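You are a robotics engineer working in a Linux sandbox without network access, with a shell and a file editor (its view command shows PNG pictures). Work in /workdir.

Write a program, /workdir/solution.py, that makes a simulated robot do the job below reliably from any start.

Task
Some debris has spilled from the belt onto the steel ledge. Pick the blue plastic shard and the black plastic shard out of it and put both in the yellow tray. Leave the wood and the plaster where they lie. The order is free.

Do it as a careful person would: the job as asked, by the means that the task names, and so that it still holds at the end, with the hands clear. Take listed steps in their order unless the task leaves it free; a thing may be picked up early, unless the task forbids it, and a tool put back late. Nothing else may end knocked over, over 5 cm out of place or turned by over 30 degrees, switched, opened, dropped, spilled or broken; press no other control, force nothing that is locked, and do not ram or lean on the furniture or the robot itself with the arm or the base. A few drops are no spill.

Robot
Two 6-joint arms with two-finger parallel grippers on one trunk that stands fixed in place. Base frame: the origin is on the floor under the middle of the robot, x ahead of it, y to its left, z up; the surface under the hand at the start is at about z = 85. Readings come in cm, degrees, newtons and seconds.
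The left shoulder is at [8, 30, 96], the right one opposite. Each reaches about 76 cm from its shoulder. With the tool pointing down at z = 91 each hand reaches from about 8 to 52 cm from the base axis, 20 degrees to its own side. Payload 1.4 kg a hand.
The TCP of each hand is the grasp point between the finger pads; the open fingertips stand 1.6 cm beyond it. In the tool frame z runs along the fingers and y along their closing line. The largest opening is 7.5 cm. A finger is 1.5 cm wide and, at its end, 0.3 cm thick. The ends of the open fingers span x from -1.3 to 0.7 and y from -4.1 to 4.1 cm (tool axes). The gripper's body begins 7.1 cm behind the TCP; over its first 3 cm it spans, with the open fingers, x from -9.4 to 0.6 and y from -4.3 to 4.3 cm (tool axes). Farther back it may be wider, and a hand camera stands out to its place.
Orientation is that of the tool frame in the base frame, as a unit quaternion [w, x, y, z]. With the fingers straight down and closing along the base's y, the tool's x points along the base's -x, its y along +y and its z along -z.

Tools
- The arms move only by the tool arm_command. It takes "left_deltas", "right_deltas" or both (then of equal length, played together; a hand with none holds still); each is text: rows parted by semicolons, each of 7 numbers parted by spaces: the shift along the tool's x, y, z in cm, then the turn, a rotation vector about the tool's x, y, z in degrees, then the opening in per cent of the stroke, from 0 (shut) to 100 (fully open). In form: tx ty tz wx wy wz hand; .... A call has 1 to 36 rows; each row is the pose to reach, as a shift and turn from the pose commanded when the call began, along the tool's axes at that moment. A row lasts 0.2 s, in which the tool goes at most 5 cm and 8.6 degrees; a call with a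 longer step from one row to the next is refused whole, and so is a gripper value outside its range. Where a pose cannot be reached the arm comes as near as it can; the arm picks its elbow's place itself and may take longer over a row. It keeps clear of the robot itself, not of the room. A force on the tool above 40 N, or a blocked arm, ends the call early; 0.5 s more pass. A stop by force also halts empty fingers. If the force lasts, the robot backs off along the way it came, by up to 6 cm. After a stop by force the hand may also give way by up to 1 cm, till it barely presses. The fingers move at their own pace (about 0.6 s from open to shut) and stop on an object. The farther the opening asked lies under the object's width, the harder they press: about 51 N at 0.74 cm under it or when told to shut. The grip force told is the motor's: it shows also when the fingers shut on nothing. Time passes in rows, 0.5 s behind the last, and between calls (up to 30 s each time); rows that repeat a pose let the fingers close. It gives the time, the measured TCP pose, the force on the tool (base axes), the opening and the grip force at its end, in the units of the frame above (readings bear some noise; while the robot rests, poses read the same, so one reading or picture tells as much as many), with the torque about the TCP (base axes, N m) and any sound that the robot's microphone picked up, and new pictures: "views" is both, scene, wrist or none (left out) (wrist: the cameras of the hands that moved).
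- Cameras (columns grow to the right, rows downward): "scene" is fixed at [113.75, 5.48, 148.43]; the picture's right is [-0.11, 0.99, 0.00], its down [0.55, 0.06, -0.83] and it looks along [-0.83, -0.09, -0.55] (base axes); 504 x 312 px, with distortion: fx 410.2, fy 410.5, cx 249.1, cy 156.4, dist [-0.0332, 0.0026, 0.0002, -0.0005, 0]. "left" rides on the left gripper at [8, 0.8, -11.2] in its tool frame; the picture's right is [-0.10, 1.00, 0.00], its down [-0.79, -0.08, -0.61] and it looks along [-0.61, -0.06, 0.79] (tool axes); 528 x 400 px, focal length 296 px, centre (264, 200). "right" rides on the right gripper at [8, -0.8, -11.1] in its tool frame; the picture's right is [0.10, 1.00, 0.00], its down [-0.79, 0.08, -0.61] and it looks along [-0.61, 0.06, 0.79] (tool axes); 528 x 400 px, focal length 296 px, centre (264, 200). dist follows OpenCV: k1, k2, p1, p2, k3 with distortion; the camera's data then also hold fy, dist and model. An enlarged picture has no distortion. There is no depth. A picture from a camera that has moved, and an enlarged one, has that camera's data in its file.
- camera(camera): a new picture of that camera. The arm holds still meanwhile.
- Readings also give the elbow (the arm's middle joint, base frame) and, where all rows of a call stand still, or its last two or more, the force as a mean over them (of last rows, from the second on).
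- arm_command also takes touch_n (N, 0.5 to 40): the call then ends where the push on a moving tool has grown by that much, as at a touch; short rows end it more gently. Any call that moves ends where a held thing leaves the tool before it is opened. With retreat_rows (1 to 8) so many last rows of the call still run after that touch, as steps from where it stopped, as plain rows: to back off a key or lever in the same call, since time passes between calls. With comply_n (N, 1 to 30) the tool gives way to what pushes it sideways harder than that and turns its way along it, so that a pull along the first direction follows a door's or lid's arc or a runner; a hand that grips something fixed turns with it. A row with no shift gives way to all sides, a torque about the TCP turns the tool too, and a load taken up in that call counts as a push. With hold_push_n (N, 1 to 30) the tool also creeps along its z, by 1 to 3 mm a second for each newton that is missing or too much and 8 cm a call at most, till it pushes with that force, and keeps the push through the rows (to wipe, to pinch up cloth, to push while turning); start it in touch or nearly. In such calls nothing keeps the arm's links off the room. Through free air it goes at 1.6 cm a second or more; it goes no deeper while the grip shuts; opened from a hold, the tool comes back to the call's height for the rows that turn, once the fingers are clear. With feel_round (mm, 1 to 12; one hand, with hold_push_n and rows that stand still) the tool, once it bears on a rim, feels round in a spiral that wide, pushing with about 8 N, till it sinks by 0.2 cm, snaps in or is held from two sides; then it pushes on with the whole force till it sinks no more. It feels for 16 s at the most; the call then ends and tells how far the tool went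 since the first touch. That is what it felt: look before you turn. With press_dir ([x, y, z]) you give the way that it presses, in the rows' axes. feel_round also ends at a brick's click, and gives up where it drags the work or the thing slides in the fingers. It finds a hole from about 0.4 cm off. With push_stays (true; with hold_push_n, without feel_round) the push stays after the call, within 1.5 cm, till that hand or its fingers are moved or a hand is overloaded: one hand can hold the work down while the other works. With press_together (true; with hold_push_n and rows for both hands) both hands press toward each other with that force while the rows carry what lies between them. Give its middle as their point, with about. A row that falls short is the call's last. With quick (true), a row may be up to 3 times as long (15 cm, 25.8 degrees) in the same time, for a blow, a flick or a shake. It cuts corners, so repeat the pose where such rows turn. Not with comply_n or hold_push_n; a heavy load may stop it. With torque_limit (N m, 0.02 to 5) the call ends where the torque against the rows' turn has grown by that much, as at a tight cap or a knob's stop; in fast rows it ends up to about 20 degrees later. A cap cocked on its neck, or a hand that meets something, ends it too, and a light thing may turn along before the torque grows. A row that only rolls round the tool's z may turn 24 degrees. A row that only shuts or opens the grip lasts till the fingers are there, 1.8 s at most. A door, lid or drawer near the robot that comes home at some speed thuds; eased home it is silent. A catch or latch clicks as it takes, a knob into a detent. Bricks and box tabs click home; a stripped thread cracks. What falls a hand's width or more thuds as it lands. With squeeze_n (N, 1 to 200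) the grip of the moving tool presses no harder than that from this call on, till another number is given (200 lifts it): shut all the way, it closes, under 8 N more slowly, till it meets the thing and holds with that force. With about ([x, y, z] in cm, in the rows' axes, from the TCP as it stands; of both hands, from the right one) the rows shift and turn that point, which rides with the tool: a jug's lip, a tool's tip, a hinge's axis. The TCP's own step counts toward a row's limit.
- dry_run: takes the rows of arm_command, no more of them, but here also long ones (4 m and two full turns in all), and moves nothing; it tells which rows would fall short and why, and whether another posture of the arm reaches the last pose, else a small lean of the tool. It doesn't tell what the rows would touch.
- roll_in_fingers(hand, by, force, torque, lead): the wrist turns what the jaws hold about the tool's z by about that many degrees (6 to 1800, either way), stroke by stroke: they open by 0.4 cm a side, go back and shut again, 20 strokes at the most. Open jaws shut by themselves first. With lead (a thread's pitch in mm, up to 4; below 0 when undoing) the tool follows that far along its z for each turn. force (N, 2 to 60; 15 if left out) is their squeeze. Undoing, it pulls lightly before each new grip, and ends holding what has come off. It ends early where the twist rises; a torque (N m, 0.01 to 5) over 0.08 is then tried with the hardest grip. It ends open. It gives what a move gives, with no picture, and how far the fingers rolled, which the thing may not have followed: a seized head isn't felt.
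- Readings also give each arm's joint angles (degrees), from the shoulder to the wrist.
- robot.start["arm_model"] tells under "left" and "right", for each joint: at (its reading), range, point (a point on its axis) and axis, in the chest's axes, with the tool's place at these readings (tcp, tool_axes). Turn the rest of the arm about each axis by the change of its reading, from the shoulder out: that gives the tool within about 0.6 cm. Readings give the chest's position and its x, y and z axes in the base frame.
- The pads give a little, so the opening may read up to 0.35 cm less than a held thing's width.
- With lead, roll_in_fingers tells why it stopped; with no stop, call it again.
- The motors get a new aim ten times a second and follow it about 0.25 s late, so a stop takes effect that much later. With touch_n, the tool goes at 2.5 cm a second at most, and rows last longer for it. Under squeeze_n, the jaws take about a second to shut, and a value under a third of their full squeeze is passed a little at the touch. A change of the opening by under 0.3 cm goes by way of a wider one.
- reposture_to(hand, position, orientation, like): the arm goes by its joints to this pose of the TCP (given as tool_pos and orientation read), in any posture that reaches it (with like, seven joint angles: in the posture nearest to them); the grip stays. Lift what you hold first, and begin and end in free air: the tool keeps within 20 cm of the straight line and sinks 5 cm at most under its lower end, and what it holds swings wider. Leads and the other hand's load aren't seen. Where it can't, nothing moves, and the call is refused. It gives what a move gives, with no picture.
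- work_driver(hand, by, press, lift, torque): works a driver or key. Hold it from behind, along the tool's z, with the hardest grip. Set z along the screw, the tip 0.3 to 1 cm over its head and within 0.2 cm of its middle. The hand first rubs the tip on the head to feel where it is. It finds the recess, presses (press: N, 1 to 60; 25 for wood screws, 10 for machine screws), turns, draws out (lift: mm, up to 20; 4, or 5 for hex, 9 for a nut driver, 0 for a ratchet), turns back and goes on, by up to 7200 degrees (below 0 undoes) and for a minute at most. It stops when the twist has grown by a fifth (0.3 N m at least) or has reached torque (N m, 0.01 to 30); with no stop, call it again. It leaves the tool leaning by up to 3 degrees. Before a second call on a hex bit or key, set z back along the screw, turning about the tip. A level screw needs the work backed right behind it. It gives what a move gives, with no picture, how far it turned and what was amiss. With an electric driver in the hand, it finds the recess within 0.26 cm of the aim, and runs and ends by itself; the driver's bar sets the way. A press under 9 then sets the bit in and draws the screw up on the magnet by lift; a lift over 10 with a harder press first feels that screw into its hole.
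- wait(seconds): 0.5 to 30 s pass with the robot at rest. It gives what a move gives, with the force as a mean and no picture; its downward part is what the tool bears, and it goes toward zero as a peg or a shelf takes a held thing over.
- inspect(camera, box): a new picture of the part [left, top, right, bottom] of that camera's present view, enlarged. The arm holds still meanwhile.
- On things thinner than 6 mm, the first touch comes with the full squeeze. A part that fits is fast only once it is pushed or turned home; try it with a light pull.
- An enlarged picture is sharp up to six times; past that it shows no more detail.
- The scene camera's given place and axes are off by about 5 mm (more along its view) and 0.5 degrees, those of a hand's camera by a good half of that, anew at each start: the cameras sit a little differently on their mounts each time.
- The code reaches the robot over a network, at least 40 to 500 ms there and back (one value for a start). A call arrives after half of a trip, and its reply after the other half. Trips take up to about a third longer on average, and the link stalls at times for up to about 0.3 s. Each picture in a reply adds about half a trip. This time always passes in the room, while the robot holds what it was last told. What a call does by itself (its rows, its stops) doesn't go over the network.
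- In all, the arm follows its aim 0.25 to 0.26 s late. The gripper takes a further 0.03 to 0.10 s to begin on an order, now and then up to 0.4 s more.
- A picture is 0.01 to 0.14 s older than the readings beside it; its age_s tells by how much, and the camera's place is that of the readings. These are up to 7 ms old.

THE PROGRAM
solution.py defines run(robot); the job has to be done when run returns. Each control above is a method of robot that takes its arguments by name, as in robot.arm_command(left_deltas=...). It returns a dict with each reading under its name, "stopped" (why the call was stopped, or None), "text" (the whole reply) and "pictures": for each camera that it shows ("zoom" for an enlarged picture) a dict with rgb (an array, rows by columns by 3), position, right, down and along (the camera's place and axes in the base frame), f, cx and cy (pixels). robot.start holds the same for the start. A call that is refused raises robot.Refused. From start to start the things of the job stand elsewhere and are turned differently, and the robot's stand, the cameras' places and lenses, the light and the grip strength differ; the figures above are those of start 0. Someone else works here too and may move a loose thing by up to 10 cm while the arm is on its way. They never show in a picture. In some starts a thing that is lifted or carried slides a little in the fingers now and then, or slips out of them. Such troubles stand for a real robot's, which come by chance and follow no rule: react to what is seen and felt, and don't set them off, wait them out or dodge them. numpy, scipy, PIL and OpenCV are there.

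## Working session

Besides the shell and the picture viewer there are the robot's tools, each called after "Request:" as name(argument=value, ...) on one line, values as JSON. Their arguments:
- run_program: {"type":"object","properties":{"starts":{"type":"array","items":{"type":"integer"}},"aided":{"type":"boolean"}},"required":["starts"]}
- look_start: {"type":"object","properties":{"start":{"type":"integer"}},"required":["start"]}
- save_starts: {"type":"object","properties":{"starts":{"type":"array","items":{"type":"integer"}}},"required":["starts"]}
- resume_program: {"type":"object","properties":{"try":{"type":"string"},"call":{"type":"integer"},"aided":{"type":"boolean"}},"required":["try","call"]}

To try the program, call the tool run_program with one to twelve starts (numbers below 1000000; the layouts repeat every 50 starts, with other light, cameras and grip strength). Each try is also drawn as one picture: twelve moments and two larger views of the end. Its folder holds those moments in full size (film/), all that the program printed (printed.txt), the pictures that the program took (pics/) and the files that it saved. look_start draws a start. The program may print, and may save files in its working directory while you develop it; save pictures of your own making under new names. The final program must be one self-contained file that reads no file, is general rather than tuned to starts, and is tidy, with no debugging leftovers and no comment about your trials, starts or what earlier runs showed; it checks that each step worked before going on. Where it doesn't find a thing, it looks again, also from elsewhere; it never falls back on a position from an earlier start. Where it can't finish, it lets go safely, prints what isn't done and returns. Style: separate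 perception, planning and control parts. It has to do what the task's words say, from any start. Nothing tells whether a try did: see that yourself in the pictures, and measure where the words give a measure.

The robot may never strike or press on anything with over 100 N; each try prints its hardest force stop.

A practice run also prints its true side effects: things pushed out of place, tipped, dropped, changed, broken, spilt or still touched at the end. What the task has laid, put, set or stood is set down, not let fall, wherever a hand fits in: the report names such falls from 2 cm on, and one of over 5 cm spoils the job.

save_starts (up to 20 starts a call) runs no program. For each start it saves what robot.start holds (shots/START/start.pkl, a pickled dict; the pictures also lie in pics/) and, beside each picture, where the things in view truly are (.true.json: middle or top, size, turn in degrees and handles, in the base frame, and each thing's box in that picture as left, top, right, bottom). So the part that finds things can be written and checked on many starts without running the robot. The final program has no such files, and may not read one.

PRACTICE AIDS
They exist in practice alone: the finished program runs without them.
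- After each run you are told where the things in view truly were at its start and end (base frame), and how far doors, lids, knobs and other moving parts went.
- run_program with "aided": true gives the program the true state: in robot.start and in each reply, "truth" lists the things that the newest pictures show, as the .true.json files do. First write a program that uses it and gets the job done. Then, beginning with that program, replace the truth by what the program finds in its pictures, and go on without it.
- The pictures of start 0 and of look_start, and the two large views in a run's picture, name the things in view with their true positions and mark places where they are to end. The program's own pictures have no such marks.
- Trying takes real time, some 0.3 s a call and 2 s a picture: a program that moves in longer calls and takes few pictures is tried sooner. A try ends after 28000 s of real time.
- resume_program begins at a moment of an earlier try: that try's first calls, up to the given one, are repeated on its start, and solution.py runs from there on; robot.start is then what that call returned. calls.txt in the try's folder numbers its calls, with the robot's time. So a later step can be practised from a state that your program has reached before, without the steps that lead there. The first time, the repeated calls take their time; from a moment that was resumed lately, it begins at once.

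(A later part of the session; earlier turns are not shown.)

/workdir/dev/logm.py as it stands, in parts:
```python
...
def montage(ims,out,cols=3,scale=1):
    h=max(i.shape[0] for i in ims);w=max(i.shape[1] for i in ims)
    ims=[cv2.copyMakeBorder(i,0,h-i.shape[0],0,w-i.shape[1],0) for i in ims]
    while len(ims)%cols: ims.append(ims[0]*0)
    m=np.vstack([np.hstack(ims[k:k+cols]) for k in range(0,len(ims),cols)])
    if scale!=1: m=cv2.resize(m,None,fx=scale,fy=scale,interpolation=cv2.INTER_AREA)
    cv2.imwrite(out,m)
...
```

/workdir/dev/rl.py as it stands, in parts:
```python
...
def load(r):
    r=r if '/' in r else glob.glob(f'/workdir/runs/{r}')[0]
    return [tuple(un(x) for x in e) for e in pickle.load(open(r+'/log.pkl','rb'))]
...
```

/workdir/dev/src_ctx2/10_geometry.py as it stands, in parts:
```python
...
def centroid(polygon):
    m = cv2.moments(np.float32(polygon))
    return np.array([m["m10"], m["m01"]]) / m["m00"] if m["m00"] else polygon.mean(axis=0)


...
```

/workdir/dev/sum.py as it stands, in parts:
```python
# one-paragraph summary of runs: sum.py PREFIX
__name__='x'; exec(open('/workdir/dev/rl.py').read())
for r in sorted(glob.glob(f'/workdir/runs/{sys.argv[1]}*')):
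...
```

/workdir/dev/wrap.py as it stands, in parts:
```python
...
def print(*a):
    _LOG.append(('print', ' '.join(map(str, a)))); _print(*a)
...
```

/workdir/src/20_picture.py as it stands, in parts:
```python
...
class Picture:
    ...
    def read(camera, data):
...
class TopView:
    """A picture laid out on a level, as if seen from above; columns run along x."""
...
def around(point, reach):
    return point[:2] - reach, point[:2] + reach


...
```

View /workdir/dev/m1.png

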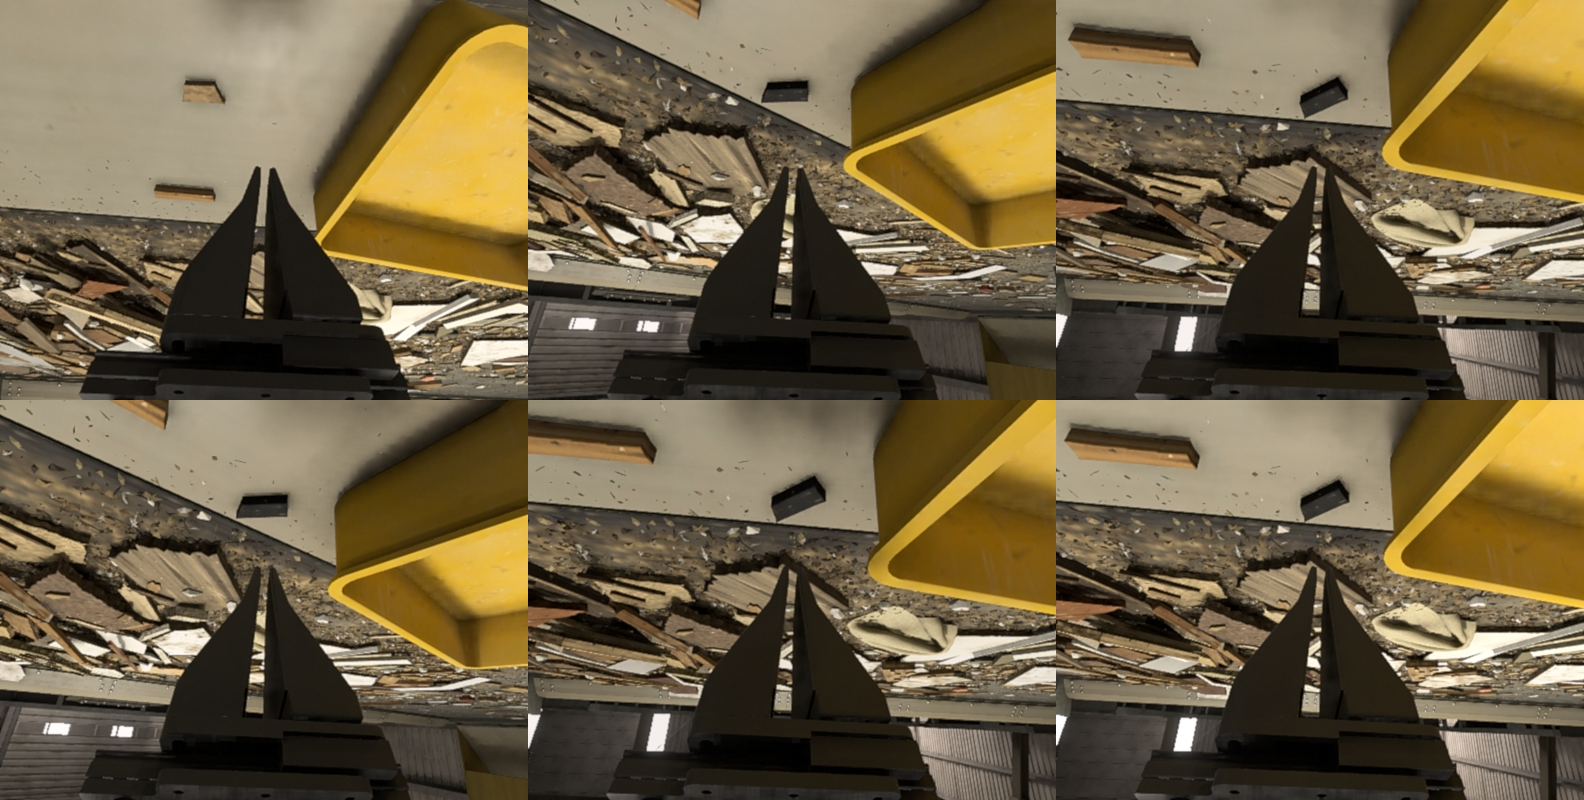

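View /workdir/dev/m2.png

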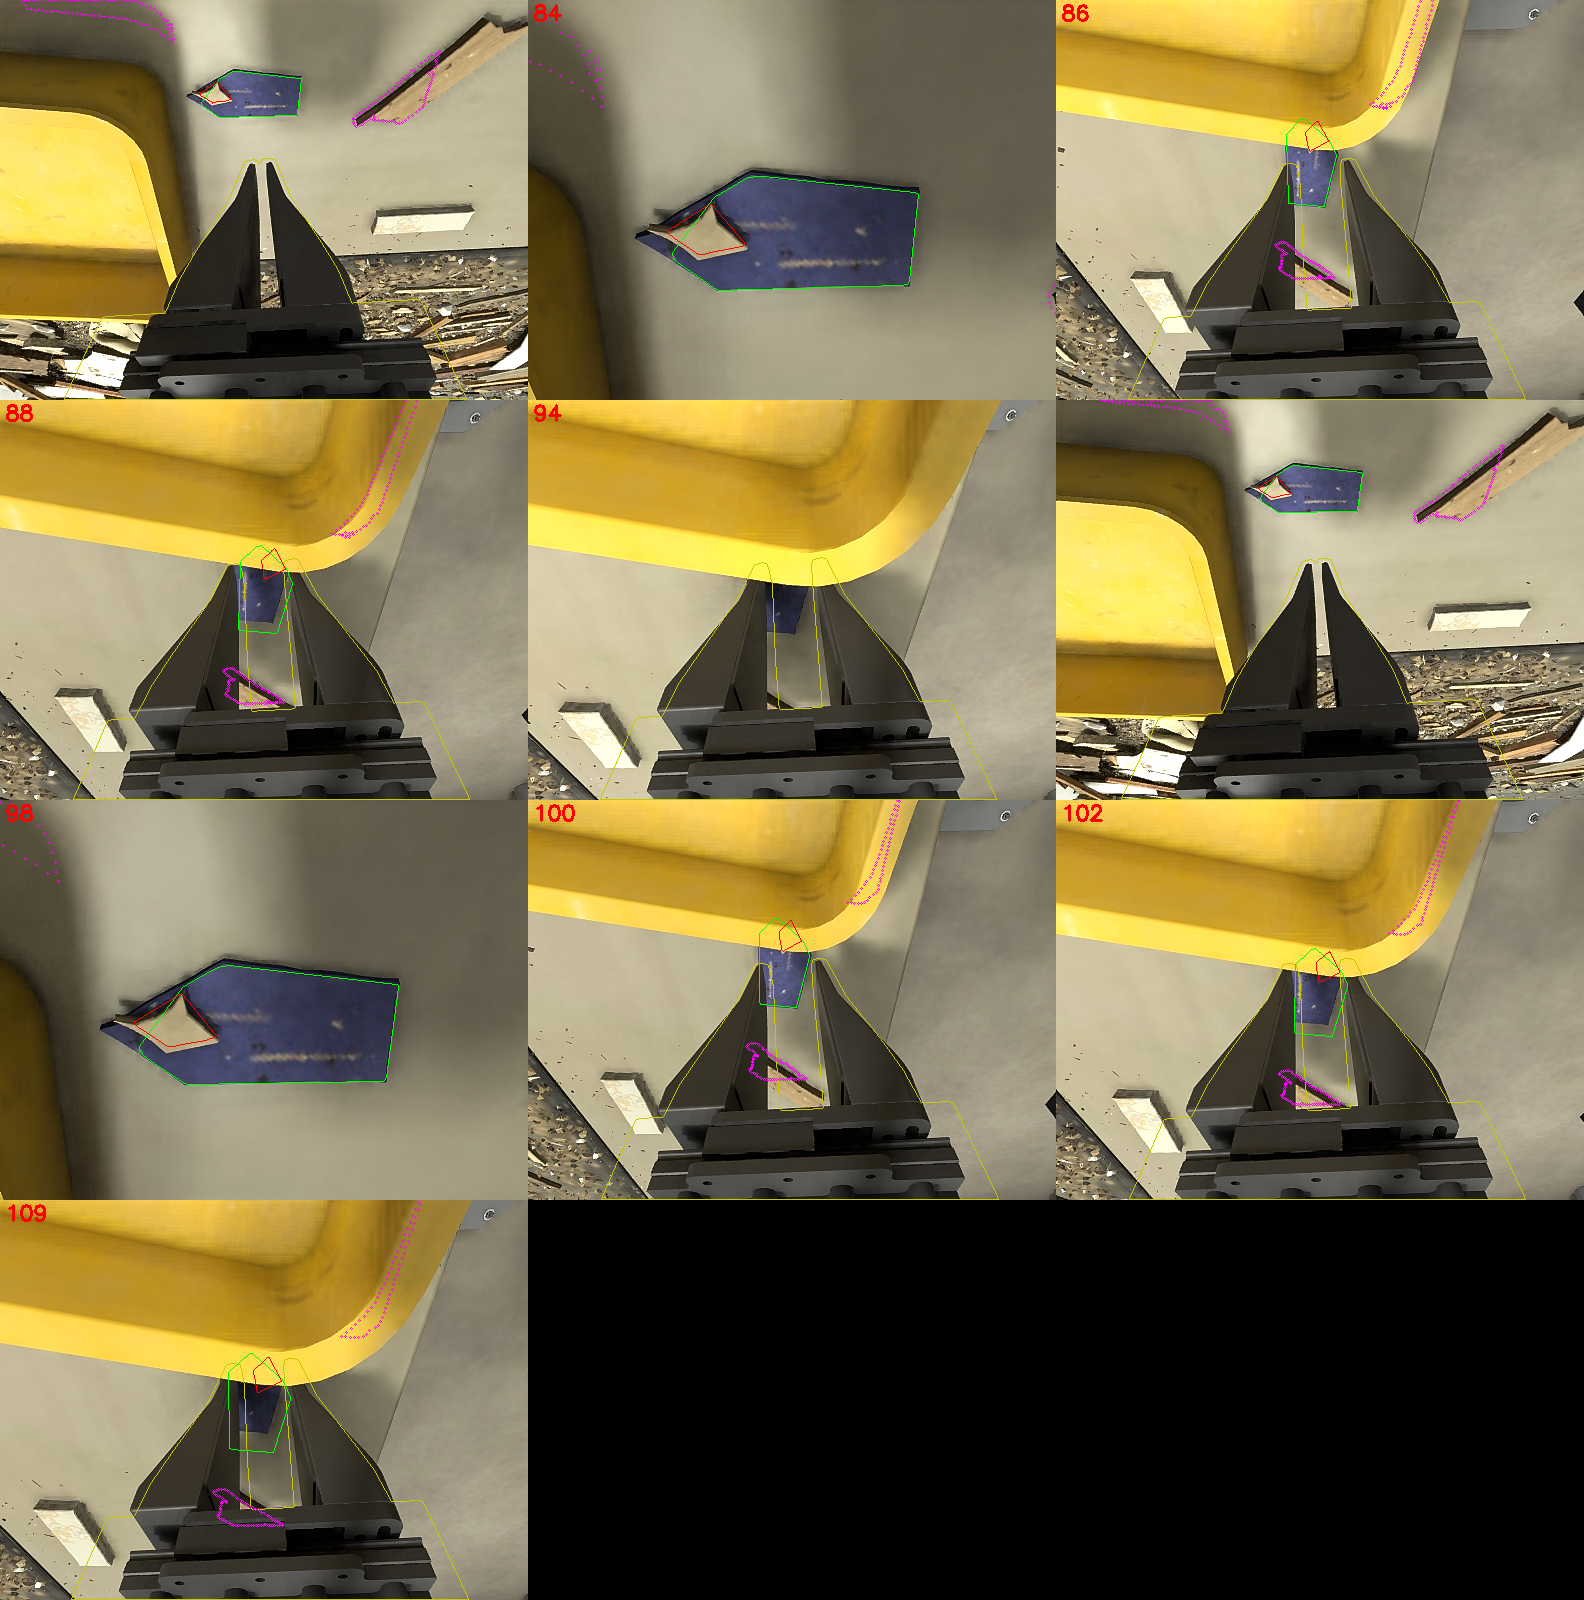

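```bash
cd /workdir && python3 dev/rl.py 013_start15 44 76 | cut -c1-220; cp dev/m1.png dev/m2.png; python3 dev/rl.py 013_start16 15 47 | cut -c1-220
```

```text
   study black (array([48.74,  6.56]), array([4.7, 1.8]), 1.3, False)
45 114s follow<go<park r tip [ 33.24 -41.89 102.11] lag [ 0.43  0.11 -0.23] [ 0.4 -0.2 -0. ] w 0.47 F 1.3    blue[56.6, 34.9, 85.1]35 tray[53.9, 14.5, 88.7]-90 black[48.9, 5.9, 85.8]13 wood[58.5, 35.7, 85.5]28
46 117s follow<go<look_from l tip [53.56 35.03 93.64] lag [-0.1  -0.05  0.45] [-0.1 -0.4 -0. ] w 0.49 F 2.1   
47 118s rest<look_from<examine l tip [53.55 35.02 93.62] lag [-0.11 -0.06  0.43] [-0.3 -0.3 -0.1] w 0.49 F 1.4   
   study blue (array([55.75, 35.03]), array([7.4, 3.2]), 1.2, True)
   GRASP [57.98 36.04 85.3 ] y-35p40 op 2.9  cost 12.7 state [53.4 14.8 90.1  2.6  0.6 -0.8 -0.4  0.2  0.2 -0.2 -1.6  4.2 -0.2  0.2  0.1]
49 132s follow<go<home_in l tip [58.01 36.2  89.51] lag [0.04 0.16 0.71] [ 0.4 -0.5  0.2] w 2.87 F 1.5   
50 132s rest<track<home_in l tip [58.  36.2 89.5] lag [0.03 0.16 0.7 ] [ 0.4 -0.5  0.3] w 2.87 F 2.2   
   refind (array([ 0.03, -0.22]), -1.8)
51 136s glide<hop l tip [57.99 35.74 88.14] lag [-0.02  0.15  0.84] [ 0.2 -0.7 -0.1] w 2.87 F 2.3   
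52 137s rest<track<home_in l tip [57.99 35.73 88.14] lag [-0.02  0.14  0.84] [ 0.2 -0.7 -0.1] w 2.87 F 1.9   
   refind (array([-0.07, -0.07]), 0.1)
53 139s glide<shift<lower l tip [58.24 35.79 85.7 ] lag [0.23 0.2  0.84] [ 0.2 -0.7 -0.1] w 2.87 F 1.4   
54 140s glide<shift<lower l tip [58.29 35.82 85.5 ] lag [0.28 0.23 0.99] [ 0.2 -1.  -0.1] w 2.87 F 1.5    wood[58.5, 35.8, 85.5]28
55 141s glide<shift<lower l tip [58.44 35.84 85.48] lag [0.43 0.25 1.32] [ 0.2 -1.4 -0.2] w 2.83 F 2.9    blue[56.8, 34.9, 85.2]35 wood[58.7, 35.8, 85.5]28
56 142s rest<track<home_in l tip [58.45 35.85 85.47] lag [0.44 0.25 1.31] [ 0.3 -1.4 -0. ] w 2.83 F 3.1   
   refind (array([-0.25,  0.29]), 1.4)
57 146s glide<hop l tip [57.16 35.85 87.52] lag [-0.1   0.07  0.04] [-0.1  0.3 -0.1] w 2.88 F 0.4    blue[56.6, 34.9, 85.1]35 wood[58.5, 35.8, 85.5]28
58 148s glide<shift<lower l tip [57.3  35.92 86.63] lag [0.05 0.15 0.8 ] [-0.  -0.6 -0.1] w 2.88 F 1.6   
59 149s glide<shift<lower l tip [57.3  35.89 86.25] lag [0.05 0.12 0.77] [ 0.  -0.5 -0.1] w 2.88 F 1.9   
60 150s glide<shift<lower l tip [57.36 35.9  86.05] lag [0.11 0.13 0.92] [ 0.1 -0.7 -0.2] w 2.88 F 2.6   
61 151s glide<shift<lower l tip [57.35 35.92 85.57] lag [0.1  0.15 0.79] [ 0.  -0.5 -0.1] w 2.88 F 1.6   
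62 152s glide<shift<lower l tip [57.54 35.97 85.49] lag [0.29 0.19 1.05] [ 0.1 -1.  -0.1] w 2.88 F 2.4    blue[56.7, 34.9, 85.1]35 wood[58.6, 35.8, 85.5]28
63 153s glide<shift<lower l tip [57.71 35.97 85.45] lag [0.46 0.19 1.36] [ 0.3 -1.3 -0.1] w 2.88 F 2.6    blue[56.9, 34.9, 85.1]35 wood[58.8, 35.8, 85.5]28
64 154s rest<track<home_in l tip [57.71 35.97 85.45] lag [0.46 0.19 1.36] [ 0.3 -1.3 -0.1] w 2.88 F 2.8   
   refind (array([-0.  , -0.11]), -2.8)
65 156s set_fingers<grip l tip [57.99 36.1  85.44] lag [0.73 0.33 1.36] [ 0.4 -2.1 -0. ] w 0.01 F 3.6    blue[56.6, 34.2, 85.1]35 wood[71.3, 29.9, 85.2]-55
   ('print', 'blue shard: the fingers hold nothing')
66 159s glide<shift<lift l tip [57.07 35.8  88.53] lag [-0.18  0.02 -0.91] [-0.2  0.9 -0.1] w 0.01 F -2.4    blue[56.5, 34.2, 85.1]35
67 163s follow<go<look_from l tip [53.97 35.17 93.56] lag [-0.02  0.14  0.37] [-0.1 -0.8 -0.1] w 0.59 F -1.8   
68 164s rest<look_from<examine l tip [53.97 35.17 93.56] lag [-0.02  0.14  0.37] [-0.1 -0.8 -0.1] w 0.59 F -2.2   
   study blue (array([55.53, 34.36]), array([7.5, 3.3]), 1.4, False)
   GRASP [55.8  33.89 85.3 ] y105p-0 op 0.5 SLIDE[-2.7  4.7] cost 7.6 state [53.3 14.8 90.2  2.2  0.7 -0.8 -0.4  0.1 -0.1 -0.2 -1.6  4.1 -0.3  0.2  0.1]
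70 177s follow<go<home_in l tip [55.81 33.82 89.38] lag [ 0.01 -0.07  0.58] [-0.  -0.8 -0.3] w 0.59 F -1.0   
71 178s rest<track<home_in l tip [55.81 33.82 89.39] lag [ 0.01 -0.07  0.59] [-0.  -0.8 -0.3] w 0.59 F -1.4   
   refind None
   ('print', 'blue shard: it is no longer where it was')
72 187s follow<go<look_from l tip [53.38 34.53 93.47] lag [-0.39  0.17  0.27] [0.1 0.2 0.4] w 0.59 F -1.3   
73 188s rest<look_from<examine l tip [53.38 34.53 93.47] lag [-0.39  0.17  0.27] [0.1 0.2 0.4] w 0.59 F -2.2   
   study blue (array([55.23, 34.37]), array([7.3, 3.2]), 1.2, False)
   GRASP [55.5 33.9 85.3] y105p-0 op 0.5 SLIDE[-2.7  4.7] cost 7.6 state [53.4 14.8 90.2  2.3  0.7 -0.8 -0.4  0.2 -0.1 -0.2 -1.6  4.1 -0.2  0.3  0.1]
75 201s follow<go<home_in l tip [55.48 33.75 89.59] lag [-0.02 -0.15  0.79] [-0.2 -0.9 -0.3] w 0.59 F 0.1   
76 202s rest<track<home_in l tip [55.48 33.75 89.58] lag [-0.02 -0.15  0.78] [-0.2 -0.9 -0.3] w 0.59 F -0.6   
   refind None
   ('print', 'blue shard: it is no longer where it was')
15 48s follow<go<look_from r tip [ 54.34 -20.61  93.55] lag [ 0.   -0.15  0.36] [ 0.2 -0.3 -0. ] w 0.44 F 2.7    blue[64.3, 29.0, 85.1]88 tray[46.8, 2.2, 88.7]-81 black[56.6, -21.0, 85.4]135
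16 48s rest<look_from<examine r tip [ 54.34 -20.61  93.52] lag [ 0.   -0.15  0.33] [ 0.2 -0.3 -0. ] w 0.44 F 2.4   
   study black (array([ 56.23, -20.52]), array([4.3, 1.8]), 0.9, False)
   GRASP [ 56.22 -20.5   85.  ] y30p24 op 5.7  cost 5.7 state [46.4  2.4 99.4  0.1 -0.7  3.8  0.1 -0.3  0.  -3.  -3.  -0.4 -0.2  0.3  0. ]
18 58s follow<go<home_in r tip [ 56.15 -20.46  88.85] lag [-0.06  0.04  0.35] [-0.  -0.3 -0.2] w 5.74 F 0.4   
19 59s rest<track<home_in r tip [ 56.15 -20.46  88.84] lag [-0.06  0.04  0.34] [-0.  -0.3 -0.2] w 5.74 F -0.6   
   refind (array([-0.12,  0.05]), -0.6)
20 63s glide<hop r tip [ 56.25 -20.69  87.46] lag [ 0.08 -0.19  0.46] [-0.  -0.5  0.1] w 5.74 F 1.3   
21 64s rest<track<home_in r tip [ 56.24 -20.69  87.46] lag [ 0.07 -0.19  0.46] [-0.  -0.5  0.1] w 5.74 F 1.5   
   refind None
   ('print', 'black shard: it is no longer where it was')
22 66s glide<shift<lift r tip [ 56.23 -20.7   91.95] lag [ 0.06 -0.2   0.49] [ 0.1 -0.8  0.1] w 5.74 F -2.5   
23 69s follow<go<look_from r tip [ 54.5  -20.69  93.19] lag [ 0.02 -0.16  0.  ] [ 0.4 -0.   0.4] w 0.44 F 1.4   
24 70s rest<look_from<examine r tip [ 54.49 -20.68  93.19] lag [ 0.01 -0.15  0.  ] [ 0.4 -0.   0.4] w 0.44 F 0.6   
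   study black (array([ 56.25, -20.57]), array([4.3, 1.8]), 1.0, False)
   GRASP [ 56.23 -20.54  85.  ] y30p24 op 5.7  cost 6.3 state [46.5  2.3 99.4  0.1 -0.7  3.8  0.1 -0.3  0.  -3.4 -3.  -0.4 -0.2  0.3 -0. ]
26 83s follow<go<home_in r tip [ 56.14 -20.5   88.14] lag [-0.08  0.04 -0.36] [-0.2  0.5 -0.2] w 5.65 F -0.5   
27 84s rest<track<home_in r tip [ 56.14 -20.5   88.14] lag [-0.08  0.04 -0.36] [-0.2  0.5 -0.2] w 5.65 F 0.6   
   refind (array([-0.11, -0.19]), -6.1)
28 88s glide<hop r tip [ 56.2  -21.09  86.71] lag [-0.02 -0.32 -0.29] [-0.3  0.5  0.1] w 5.65 F 0.2   
29 88s rest<track<home_in r tip [ 56.19 -21.09  86.66] lag [-0.03 -0.32 -0.34] [-0.3  0.5  0.1] w 5.65 F 0.5   
   refind (array([-0.3 ,  0.21]), 7.3)
30 92s glide<hop r tip [ 55.69 -20.37  86.38] lag [-0.17 -0.17 -0.62] [-0.2  0.8  0.1] w 5.65 F -2.1   
31 95s glide<hop r tip [ 55.91 -20.59  86.62] lag [-0.09 -0.24 -0.38] [0.1 0.8 0.2] w 5.65 F 0.7   
32 96s glide<shift<lower r tip [ 55.98 -20.54  85.69] lag [-0.02 -0.19 -0.09] [0.1 0.4 0.1] w 5.65 F -0.7   
33 97s glide<shift<lower r tip [ 56.13 -20.56  85.67] lag [ 0.13 -0.2   0.24] [ 0.2 -0.1  0.2] w 5.65 F 0.7   
34 98s glide<shift<lower r tip [ 56.03 -20.53  85.29] lag [ 0.03 -0.18  0.21] [0.1 0.1 0.2] w 5.65 F 0.3   
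35 99s glide<shift<lower r tip [ 56.11 -20.47  85.07] lag [ 0.1  -0.11  0.34] [ 0.2 -0.2  0.2] w 5.65 F 1.0   
36 100s glide<shift<lower r tip [ 56.05 -20.51  84.77] lag [ 0.04 -0.15  0.39] [ 0.2 -0.2  0.2] w 5.65 F -0.3   
37 101s glide<shift<lower r tip [ 56.17 -20.47  84.69] lag [ 0.17 -0.12  0.66] [ 0.3 -0.4  0.1] w 5.65 F 2.5   
38 102s glide<shift<lower r tip [ 56.17 -20.47  84.68] lag [ 0.17 -0.12  1.  ] [ 0.3 -0.4  0.1] w 5.65 F 5.1   
39 103s rest<track<home_in r tip [ 56.17 -20.47  84.68] lag [ 0.17 -0.12  1.  ] [ 0.3 -0.4  0.1] w 5.65 F 4.6   
   refind (array([ 0.2 , -0.01]), -2.4)
40 105s glide<shift<put_in_tray r tip [ 56.16 -20.47  84.65] lag [ 0.16 -0.12  1.67] [ 0.3 -0.4  0.1] w 5.65 F 7.6   
41 110s set_fingers<grip r tip [ 56.49 -20.16  84.62] lag [0.49 0.19 1.63] [ 0.9 -1.5  0.2] w 0.0 F 3.7    black[60.0, -19.4, 85.4]-177
   ('print', 'black shard: the fingers hold nothing')
42 112s glide<shift<lift r tip [ 55.91 -20.38  88.14] lag [-0.09 -0.03 -0.47] [ 0.2  0.4 -0. ] w 0.0 F -2.3   
43 115s follow<go<look_from r tip [ 54.49 -20.69  93.65] lag [-0.01 -0.12  0.46] [ 0.2 -0.4  0.1] w 0.6 F -1.5   
44 116s rest<look_from<examine r tip [ 54.5  -20.68  93.65] lag [ 0.   -0.11  0.46] [ 0.2 -0.4  0.1] w 0.6 F -1.0   
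45 120s follow<go<look_from r tip [ 56.41 -19.32  92.1 ] lag [-0.06 -0.13 -0.66] [-0.2  1.   0.1] w 0.6 F 3.2   
46 120s rest<look_from<examine r tip [ 56.4  -19.32  92.07] lag [-0.08 -0.13 -0.69] [-0.2  1.2  0.1] w 0.6 F 1.6   
   study black (array([ 59.72, -19.15]), array([4.5, 1.6]), 1.0, False)
   GRASP [ 59.13 -19.18  85.  ] y6p24 op 3.5  cost 3.6 state [46.5  2.3 99.4  0.1 -0.7  3.8  0.1 -0.3  0.  -3.5 -2.9 -0.4 -0.2  0.2 -0. ]
```

View /workdir/dev/m2.png

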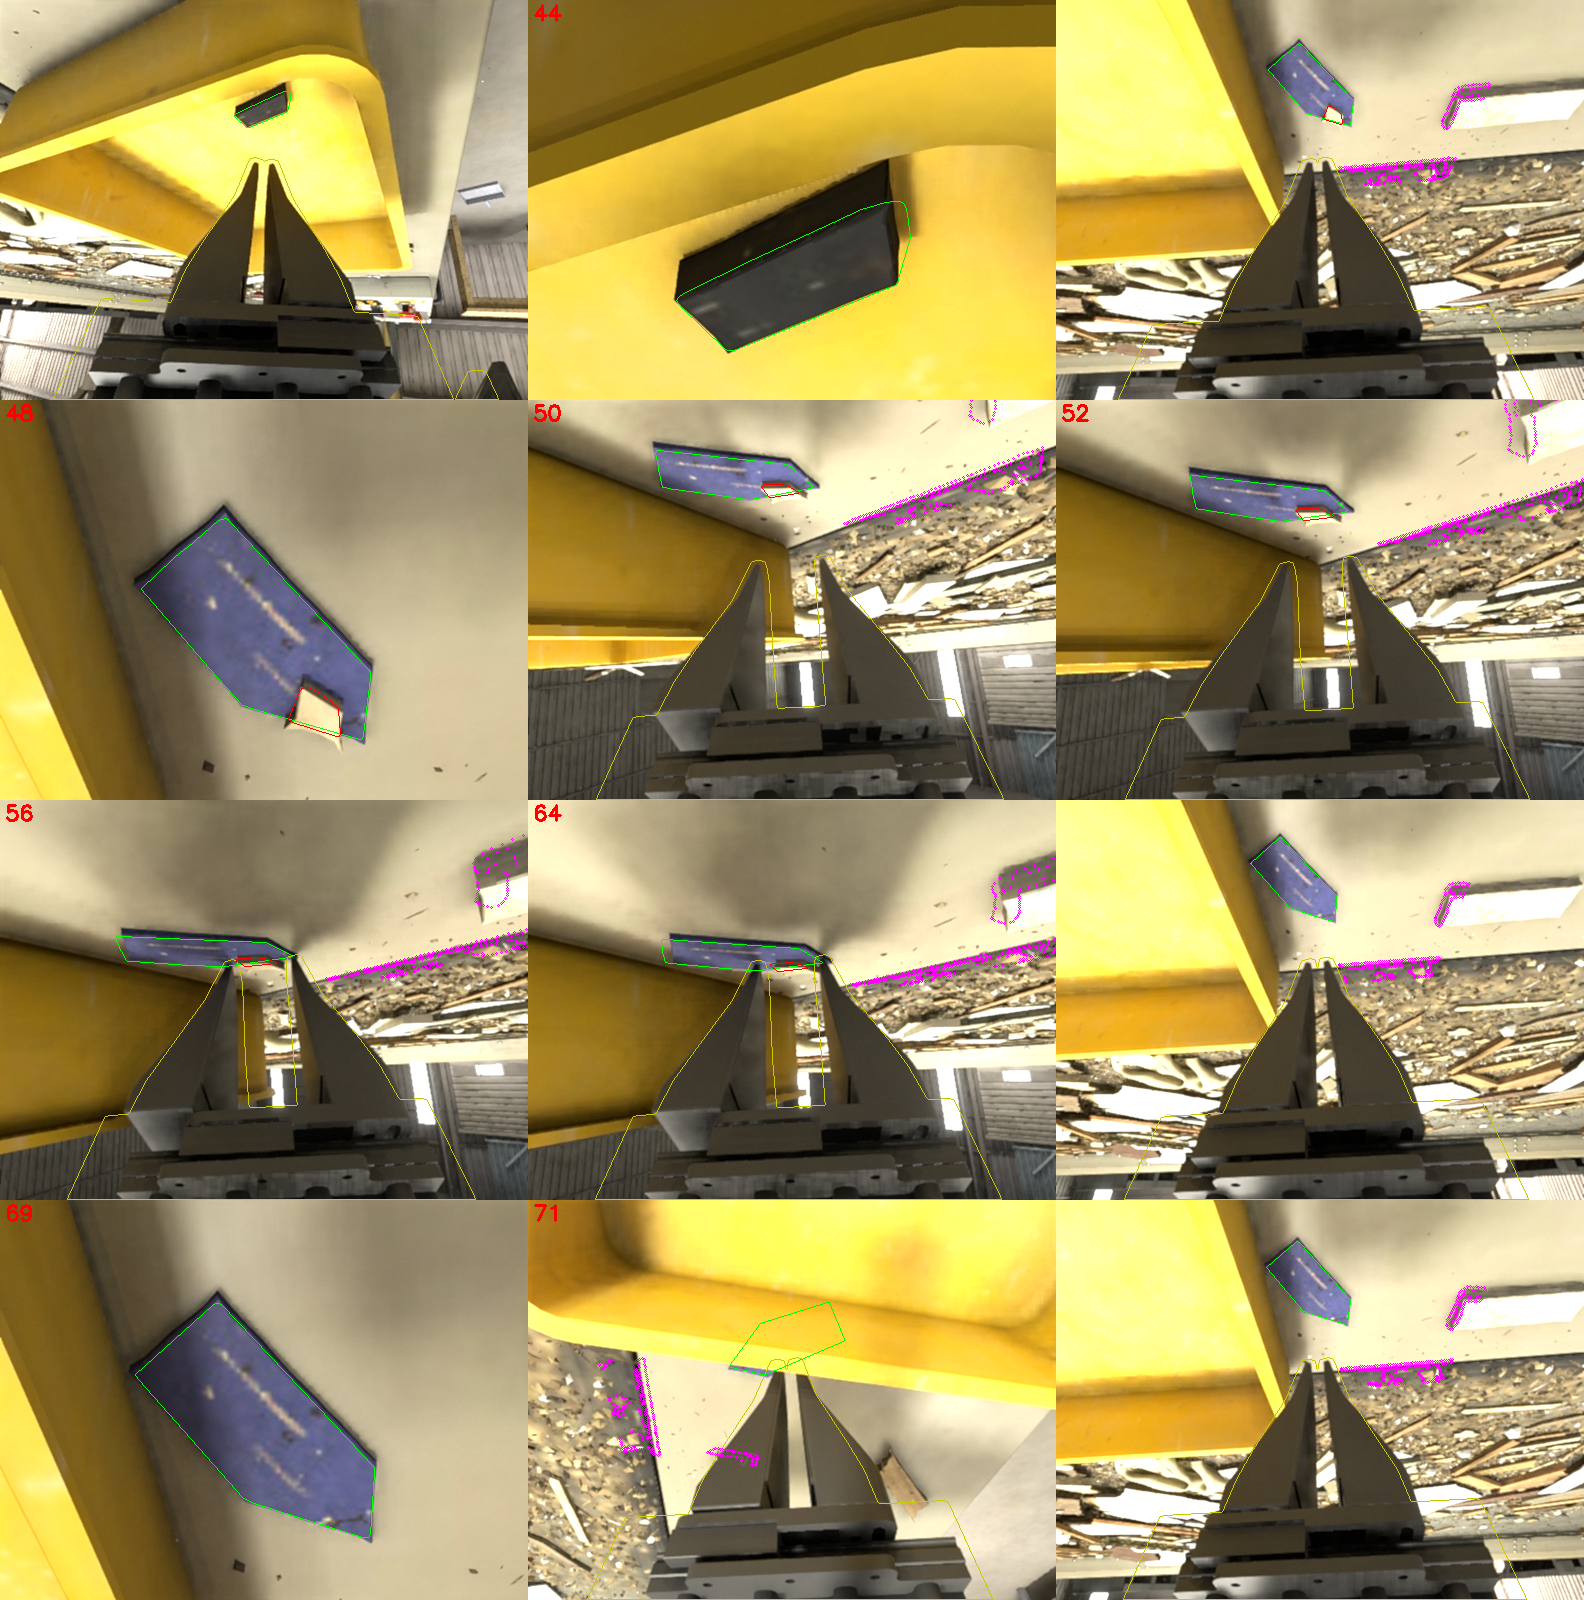

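View /workdir/dev/m1.png

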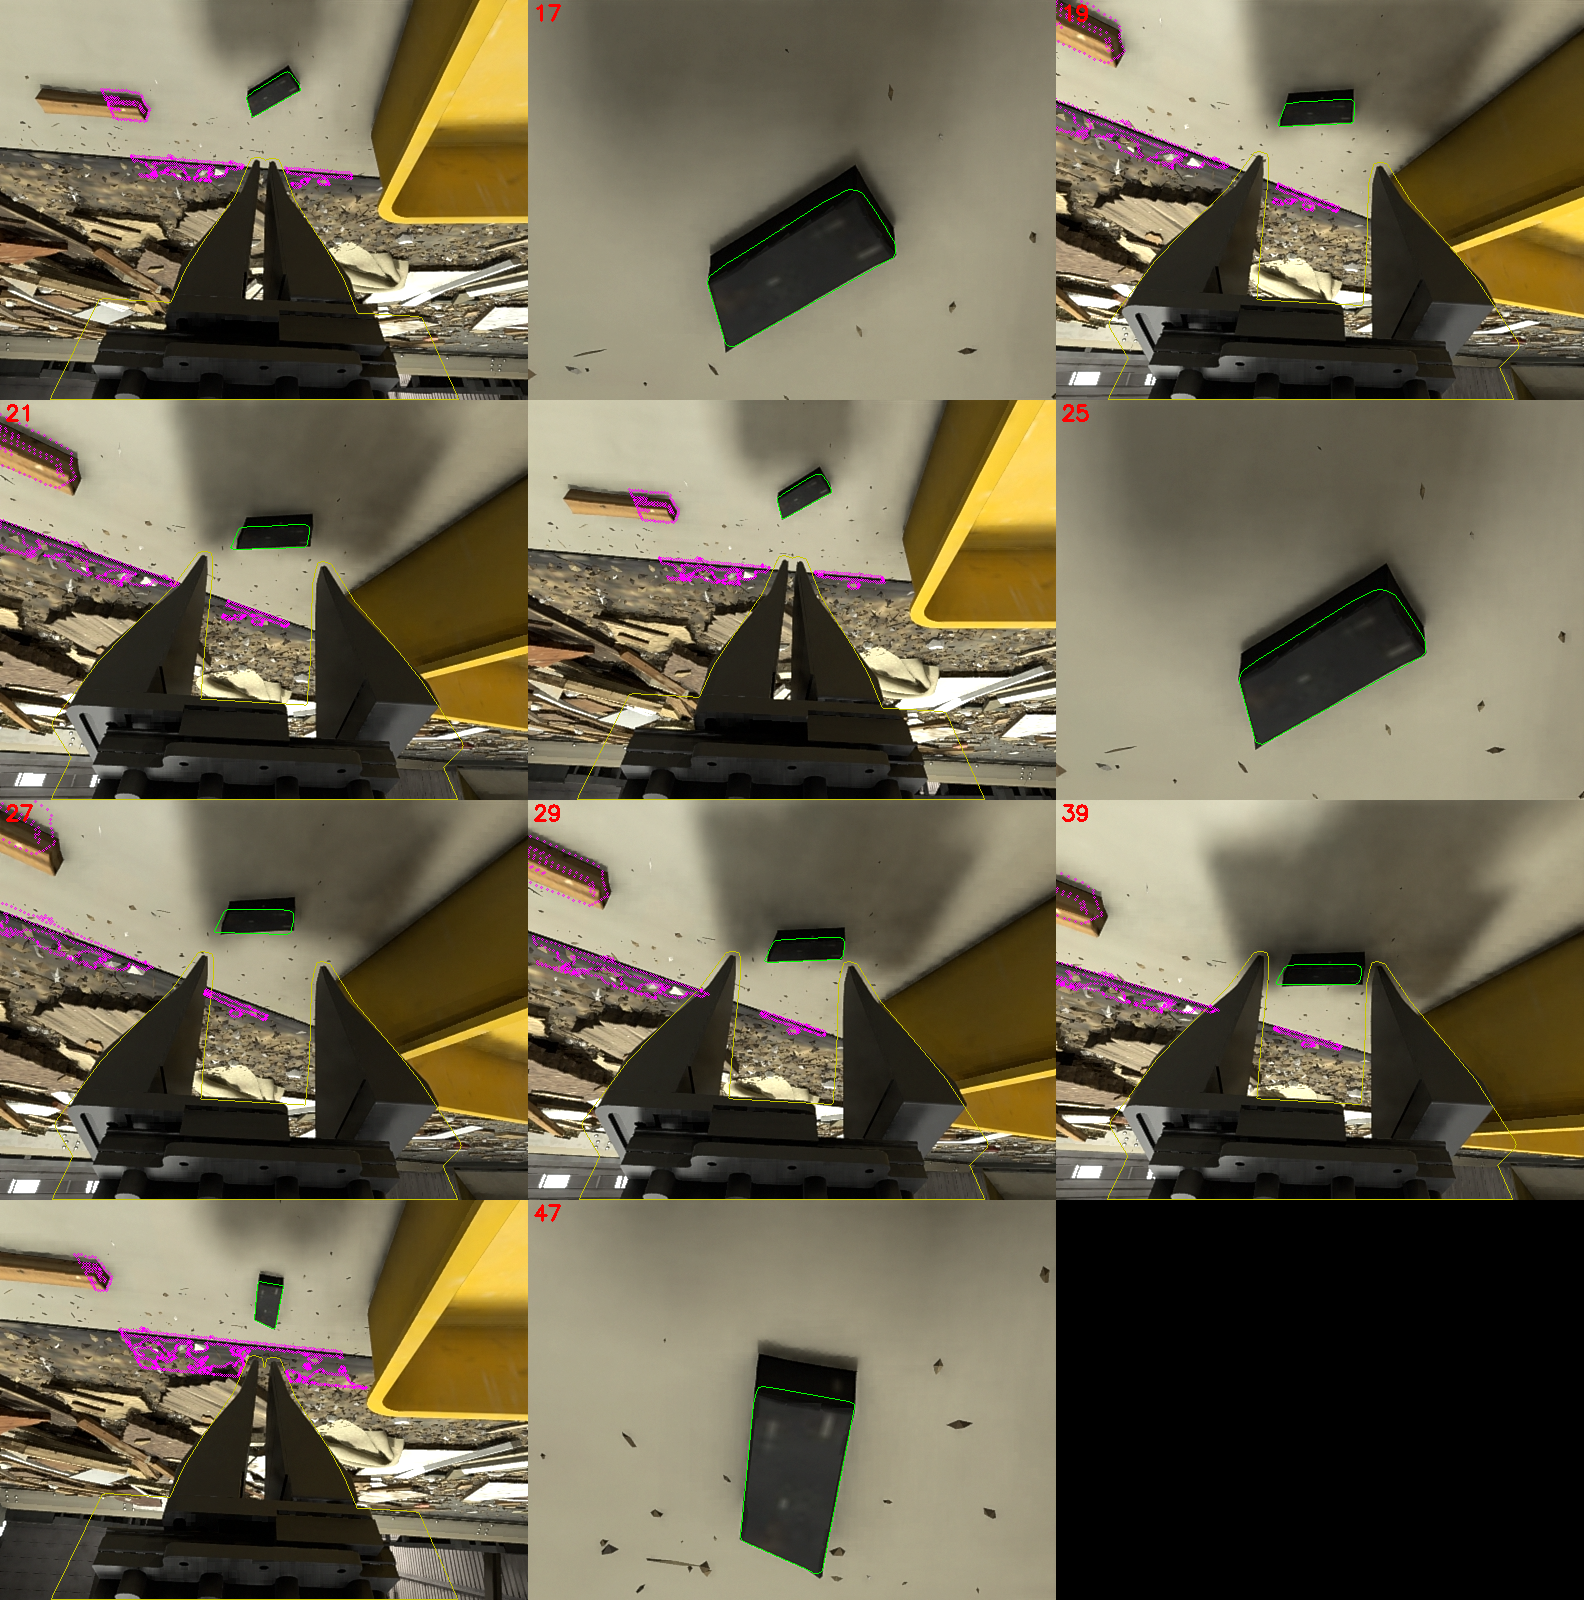

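```bash
cd /workdir && ls runs; python3 - <<'E'
import json,glob,numpy as np
for s in range(20):
    T={}
    for f in glob.glob(f'/workdir/shots/{s}/pics/*.true.json'):
        d=json.load(open(f))
        for t in (d if isinstance(d,list) else d.get('things',d.get('truth',[]))):
            if t['name']=='plastic tray': T['tray']=t
            if t['name']=='plastic shard' and t['size'][0] in(7.9,4.5): T['blue' if t['size'][0]>6 else 'black']=t
            if t['name']=='pine splinter' and t['size'][0]==2.7: T['wood']=t
    print(s,' '.join(f"{k}{t['centre'][:2]}{t['yaw']:.0f}" for k,t in sorted(T.items())))
E
cat dev/t8.py
```

```text
002_start1
003_start1
004_start14
004_start2
004_start4
004_start8
005_start1
006_start14
006_start2
006_start8
007_start2
008_start10
008_start4
008_start8
009_start10
010_start56
010_start57
010_start60
010_start63
010_start67
011_start10
012_start10
013_start10
013_start15
013_start16
013_start18
013_start8
0 black[61.4, -23.4]-145 blue[49.5, 23.1]-48 tray[48.2, 0.7]84 wood[50.6, 21.3]-55
1 black[45.7, -26.7]-47 blue[45.3, 30.6]-178 tray[44.0, 11.7]173 wood[43.3, 30.9]175
2 black[49.0, -21.5]156 blue[51.7, 30.7]7 tray[44.9, 7.4]92 wood[53.8, 30.6]0
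3 black[38.9, -25.1]131 blue[41.8, 24.4]103 tray[43.5, 1.1]-174 wood[41.8, 26.5]96
4 black[47.8, -20.5]-120 blue[49.1, 27.1]99 tray[47.0, 5.0]-90 wood[49.1, 29.2]92
5 black[39.3, -19.5]159 blue[56.7, 29.9]-150 tray[43.2, 5.8]-81 wood[54.7, 29.2]-157
6 blue[40.7, 34.0]167 tray[49.1, 4.5]80 wood[38.8, 34.8]160
7 black[38.4, -17.9]-85 blue[53.1, 31.5]31 tray[44.2, 4.8]91 wood[55.1, 32.3]24
8 black[48.8, -22.7]-28 blue[46.8, 24.1]-43 tray[52.0, 0.0]-90 wood[48.1, 22.5]-50
9 black[51.6, -31.2]-81 blue[54.1, 19.4]45 tray[46.3, -3.7]-87 wood[55.8, 20.6]38
10 black[44.5, -21.9]64 blue[60.4, 26.7]-62 tray[45.9, 2.3]-90 wood[61.1, 24.7]-69
11 black[45.1, -31.8]-32 blue[42.8, 24.5]56 tray[45.0, -7.5]-99 wood[44.2, 26.0]49
12 black[59.8, -34.9]-136 blue[54.4, 21.4]-167 tray[50.0, 0.5]89 wood[52.3, 21.3]-174
13 black[54.4, -15.8]180 blue[53.9, 36.5]-52 tray[44.1, 11.1]-81 wood[54.8, 34.6]-60
14 black[44.6, -10.7]116 blue[52.4, 38.9]139 tray[43.0, 11.8]-84
15 black[58.1, -16.8]3 blue[56.6, 34.9]35 tray[53.9, 14.5]-90 wood[58.5, 35.7]28
16 black[56.6, -21.0]135 blue[64.3, 29.0]88 tray[46.8, 2.2]-81
17 black[47.6, -36.5]23 blue[48.8, 27.6]-177 tray[49.1, 0.6]-109 wood[46.7, 27.9]176
18 black[67.3, -26.9]135 blue[49.2, 18.3]-93 tray[55.3, -4.9]-101 wood[48.7, 16.3]-100
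19 black[49.2, -15.6]-116 blue[46.3, 30.0]-81 tray[44.5, 11.4]-179
exec(open('/workdir/dev/lib.py').read())
# planner on synthetic outlines
BLUE=np.array([[-3.6,-1.5],[.87,-1.7],[3.9,.23],[2,1.7],[-3.6,1.5]]); WOOD=np.array([[1.2,.15],[2.07,-.8],[3.2,-.1],[2.5,.6]])
BLACK=np.array([[-2,-.85],[2.2,-.85],[1.3,.85],[-2,.85]])
def yp(p): return f"y{np.degrees(np.arctan2(-p.axes[0,1],p.axes[1,1])):.0f}p{np.degrees(np.arcsin(-p.axes[2,0])):.0f}"
def dense(P): return np.concatenate([np.linspace(a,b,5) for a,b in zip(P,np.roll(P,1,0))])
for s in map(int,sys.argv[1:] or range(20)):
    o=pickle.load(open(f'/workdir/shots/{s}/start.pkl','rb')); T={}; TH=[]
    for f in glob.glob(f'/workdir/shots/{s}/pics/*.true.json'): th=json.load(open(f))['things']; TH+=th; T.update(truths({'truth':th}))
    CL=[dense((np.array([[1,1],[-1,1],[-1,-1],[1,-1]])*t['size'][:2]/2)@spin(t['yaw']).T+t['centre'][:2]) for t in TH if t['name'] in('pine stick','chipboard chip','plywood chip','small plasterboard piece') and t['centre'][0]<66]
    CL=np.concatenate(CL)
    tray=Tray(np.array(T['tray']['centre'][:2]),T['tray']['yaw']); out=f'{s:2d}'
    for k,h,poly in((SHARDS[0],'right',BLACK),(SHARDS[1],'left',BLUE)):
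        if k.colour not in T: continue
        t0=time.time(); t=T[k.colour]; put=lambda p:hull(p@spin(t['yaw']).T+t['centre'][:2])
        sh=Sighting(k,put(poly),85,0,put(WOOD) if h=='left' else None,CL[np.linalg.norm(CL-t['centre'][:2],axis=1)<16])
        ch=Chain(o,h); pl=Planner(ch,tray); park=station(h,*PARK)
        try:
            out+=f' || {k.colour}'
            if sh.wood is not None:
                g,a=pl.wood_move(sh); out+=f' wood {yp(g.pose)} c{g.cost:.0f} a{np.linalg.norm(a):.1f}'
                sh=replace(sh,wood=None,clutter=np.r_[sh.clutter,dense(sh.wood+a)])
            for n in range(6):
                g=pl.shard_landing(sh)
                if g.slide is None: break
                out+=f' SLIDE{g.slide.round(0)}{yp(g.pose)}c{g.cost:.0f}'; sh=replace(sh,outline=sh.outline+.75*g.slide)
            gap=pl.gaps(g.pose.position[None],g.pose.axes[None],hand_points(g.opening))[0][0]
            out+=f' grasp {yp(g.pose)} c{g.cost:.0f} gap{gap:.1f}'
            load=g.pose.local(at_height(sh.outline,85)); p=pl.tray_place(g.pose,load,np.zeros((0,2))); pts=np.r_[hand_points(round(g.opening-1.8,1)),load]
            r=pl.route(ch.inverse([g.pose.shifted(ABOVE*UP)])[0][0],pl.raised(p)[0],pts,park); r2=pl.route(r[-1],p.shifted(ABOVE*UP),pts,park)
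            out+=f' place{tray.local(p.tip).round(0)}{yp(p)} {time.time()-t0:.0f}s'
        except Exception as e: import traceback; out+=' FAIL '+traceback.format_exc()[-160:]
    print(out,flush=True)
```

```bash
cd /workdir && python3 - <<'E'
__name__='x'; exec(open('/workdir/dev/rl.py').read())
ims=[]
for r in sorted(glob.glob('/workdir/runs/0*')):
    try: L=load(r)
    except Exception as e: continue
    for e in L:
        if e[0]=='study' and isinstance(e[2],Sighting) and e[2].wood is not None:
            try:
                sh=e[2]; p=e[1][1]
                v=TopView(p,around(centroid(sh.wood),2.6),sh.level+.7,0.013)
            except Exception as x: print(r,x); break
            im=np.uint8(np.clip(v.rgb[...,::-1]*1.3,0,255))
            cv2.polylines(im,[np.int32((sh.wood-v.corner)/v.step)],True,(0,0,255),1)
            cv2.putText(im,r.split('/')[-1],(5,20),0,.6,(0,255,255),2)
            ims.append(im[:398,:398].copy()); break
print(len(ims)); montage(ims[:16],'/workdir/dev/m1.png',4)
E
```

```text
5
```

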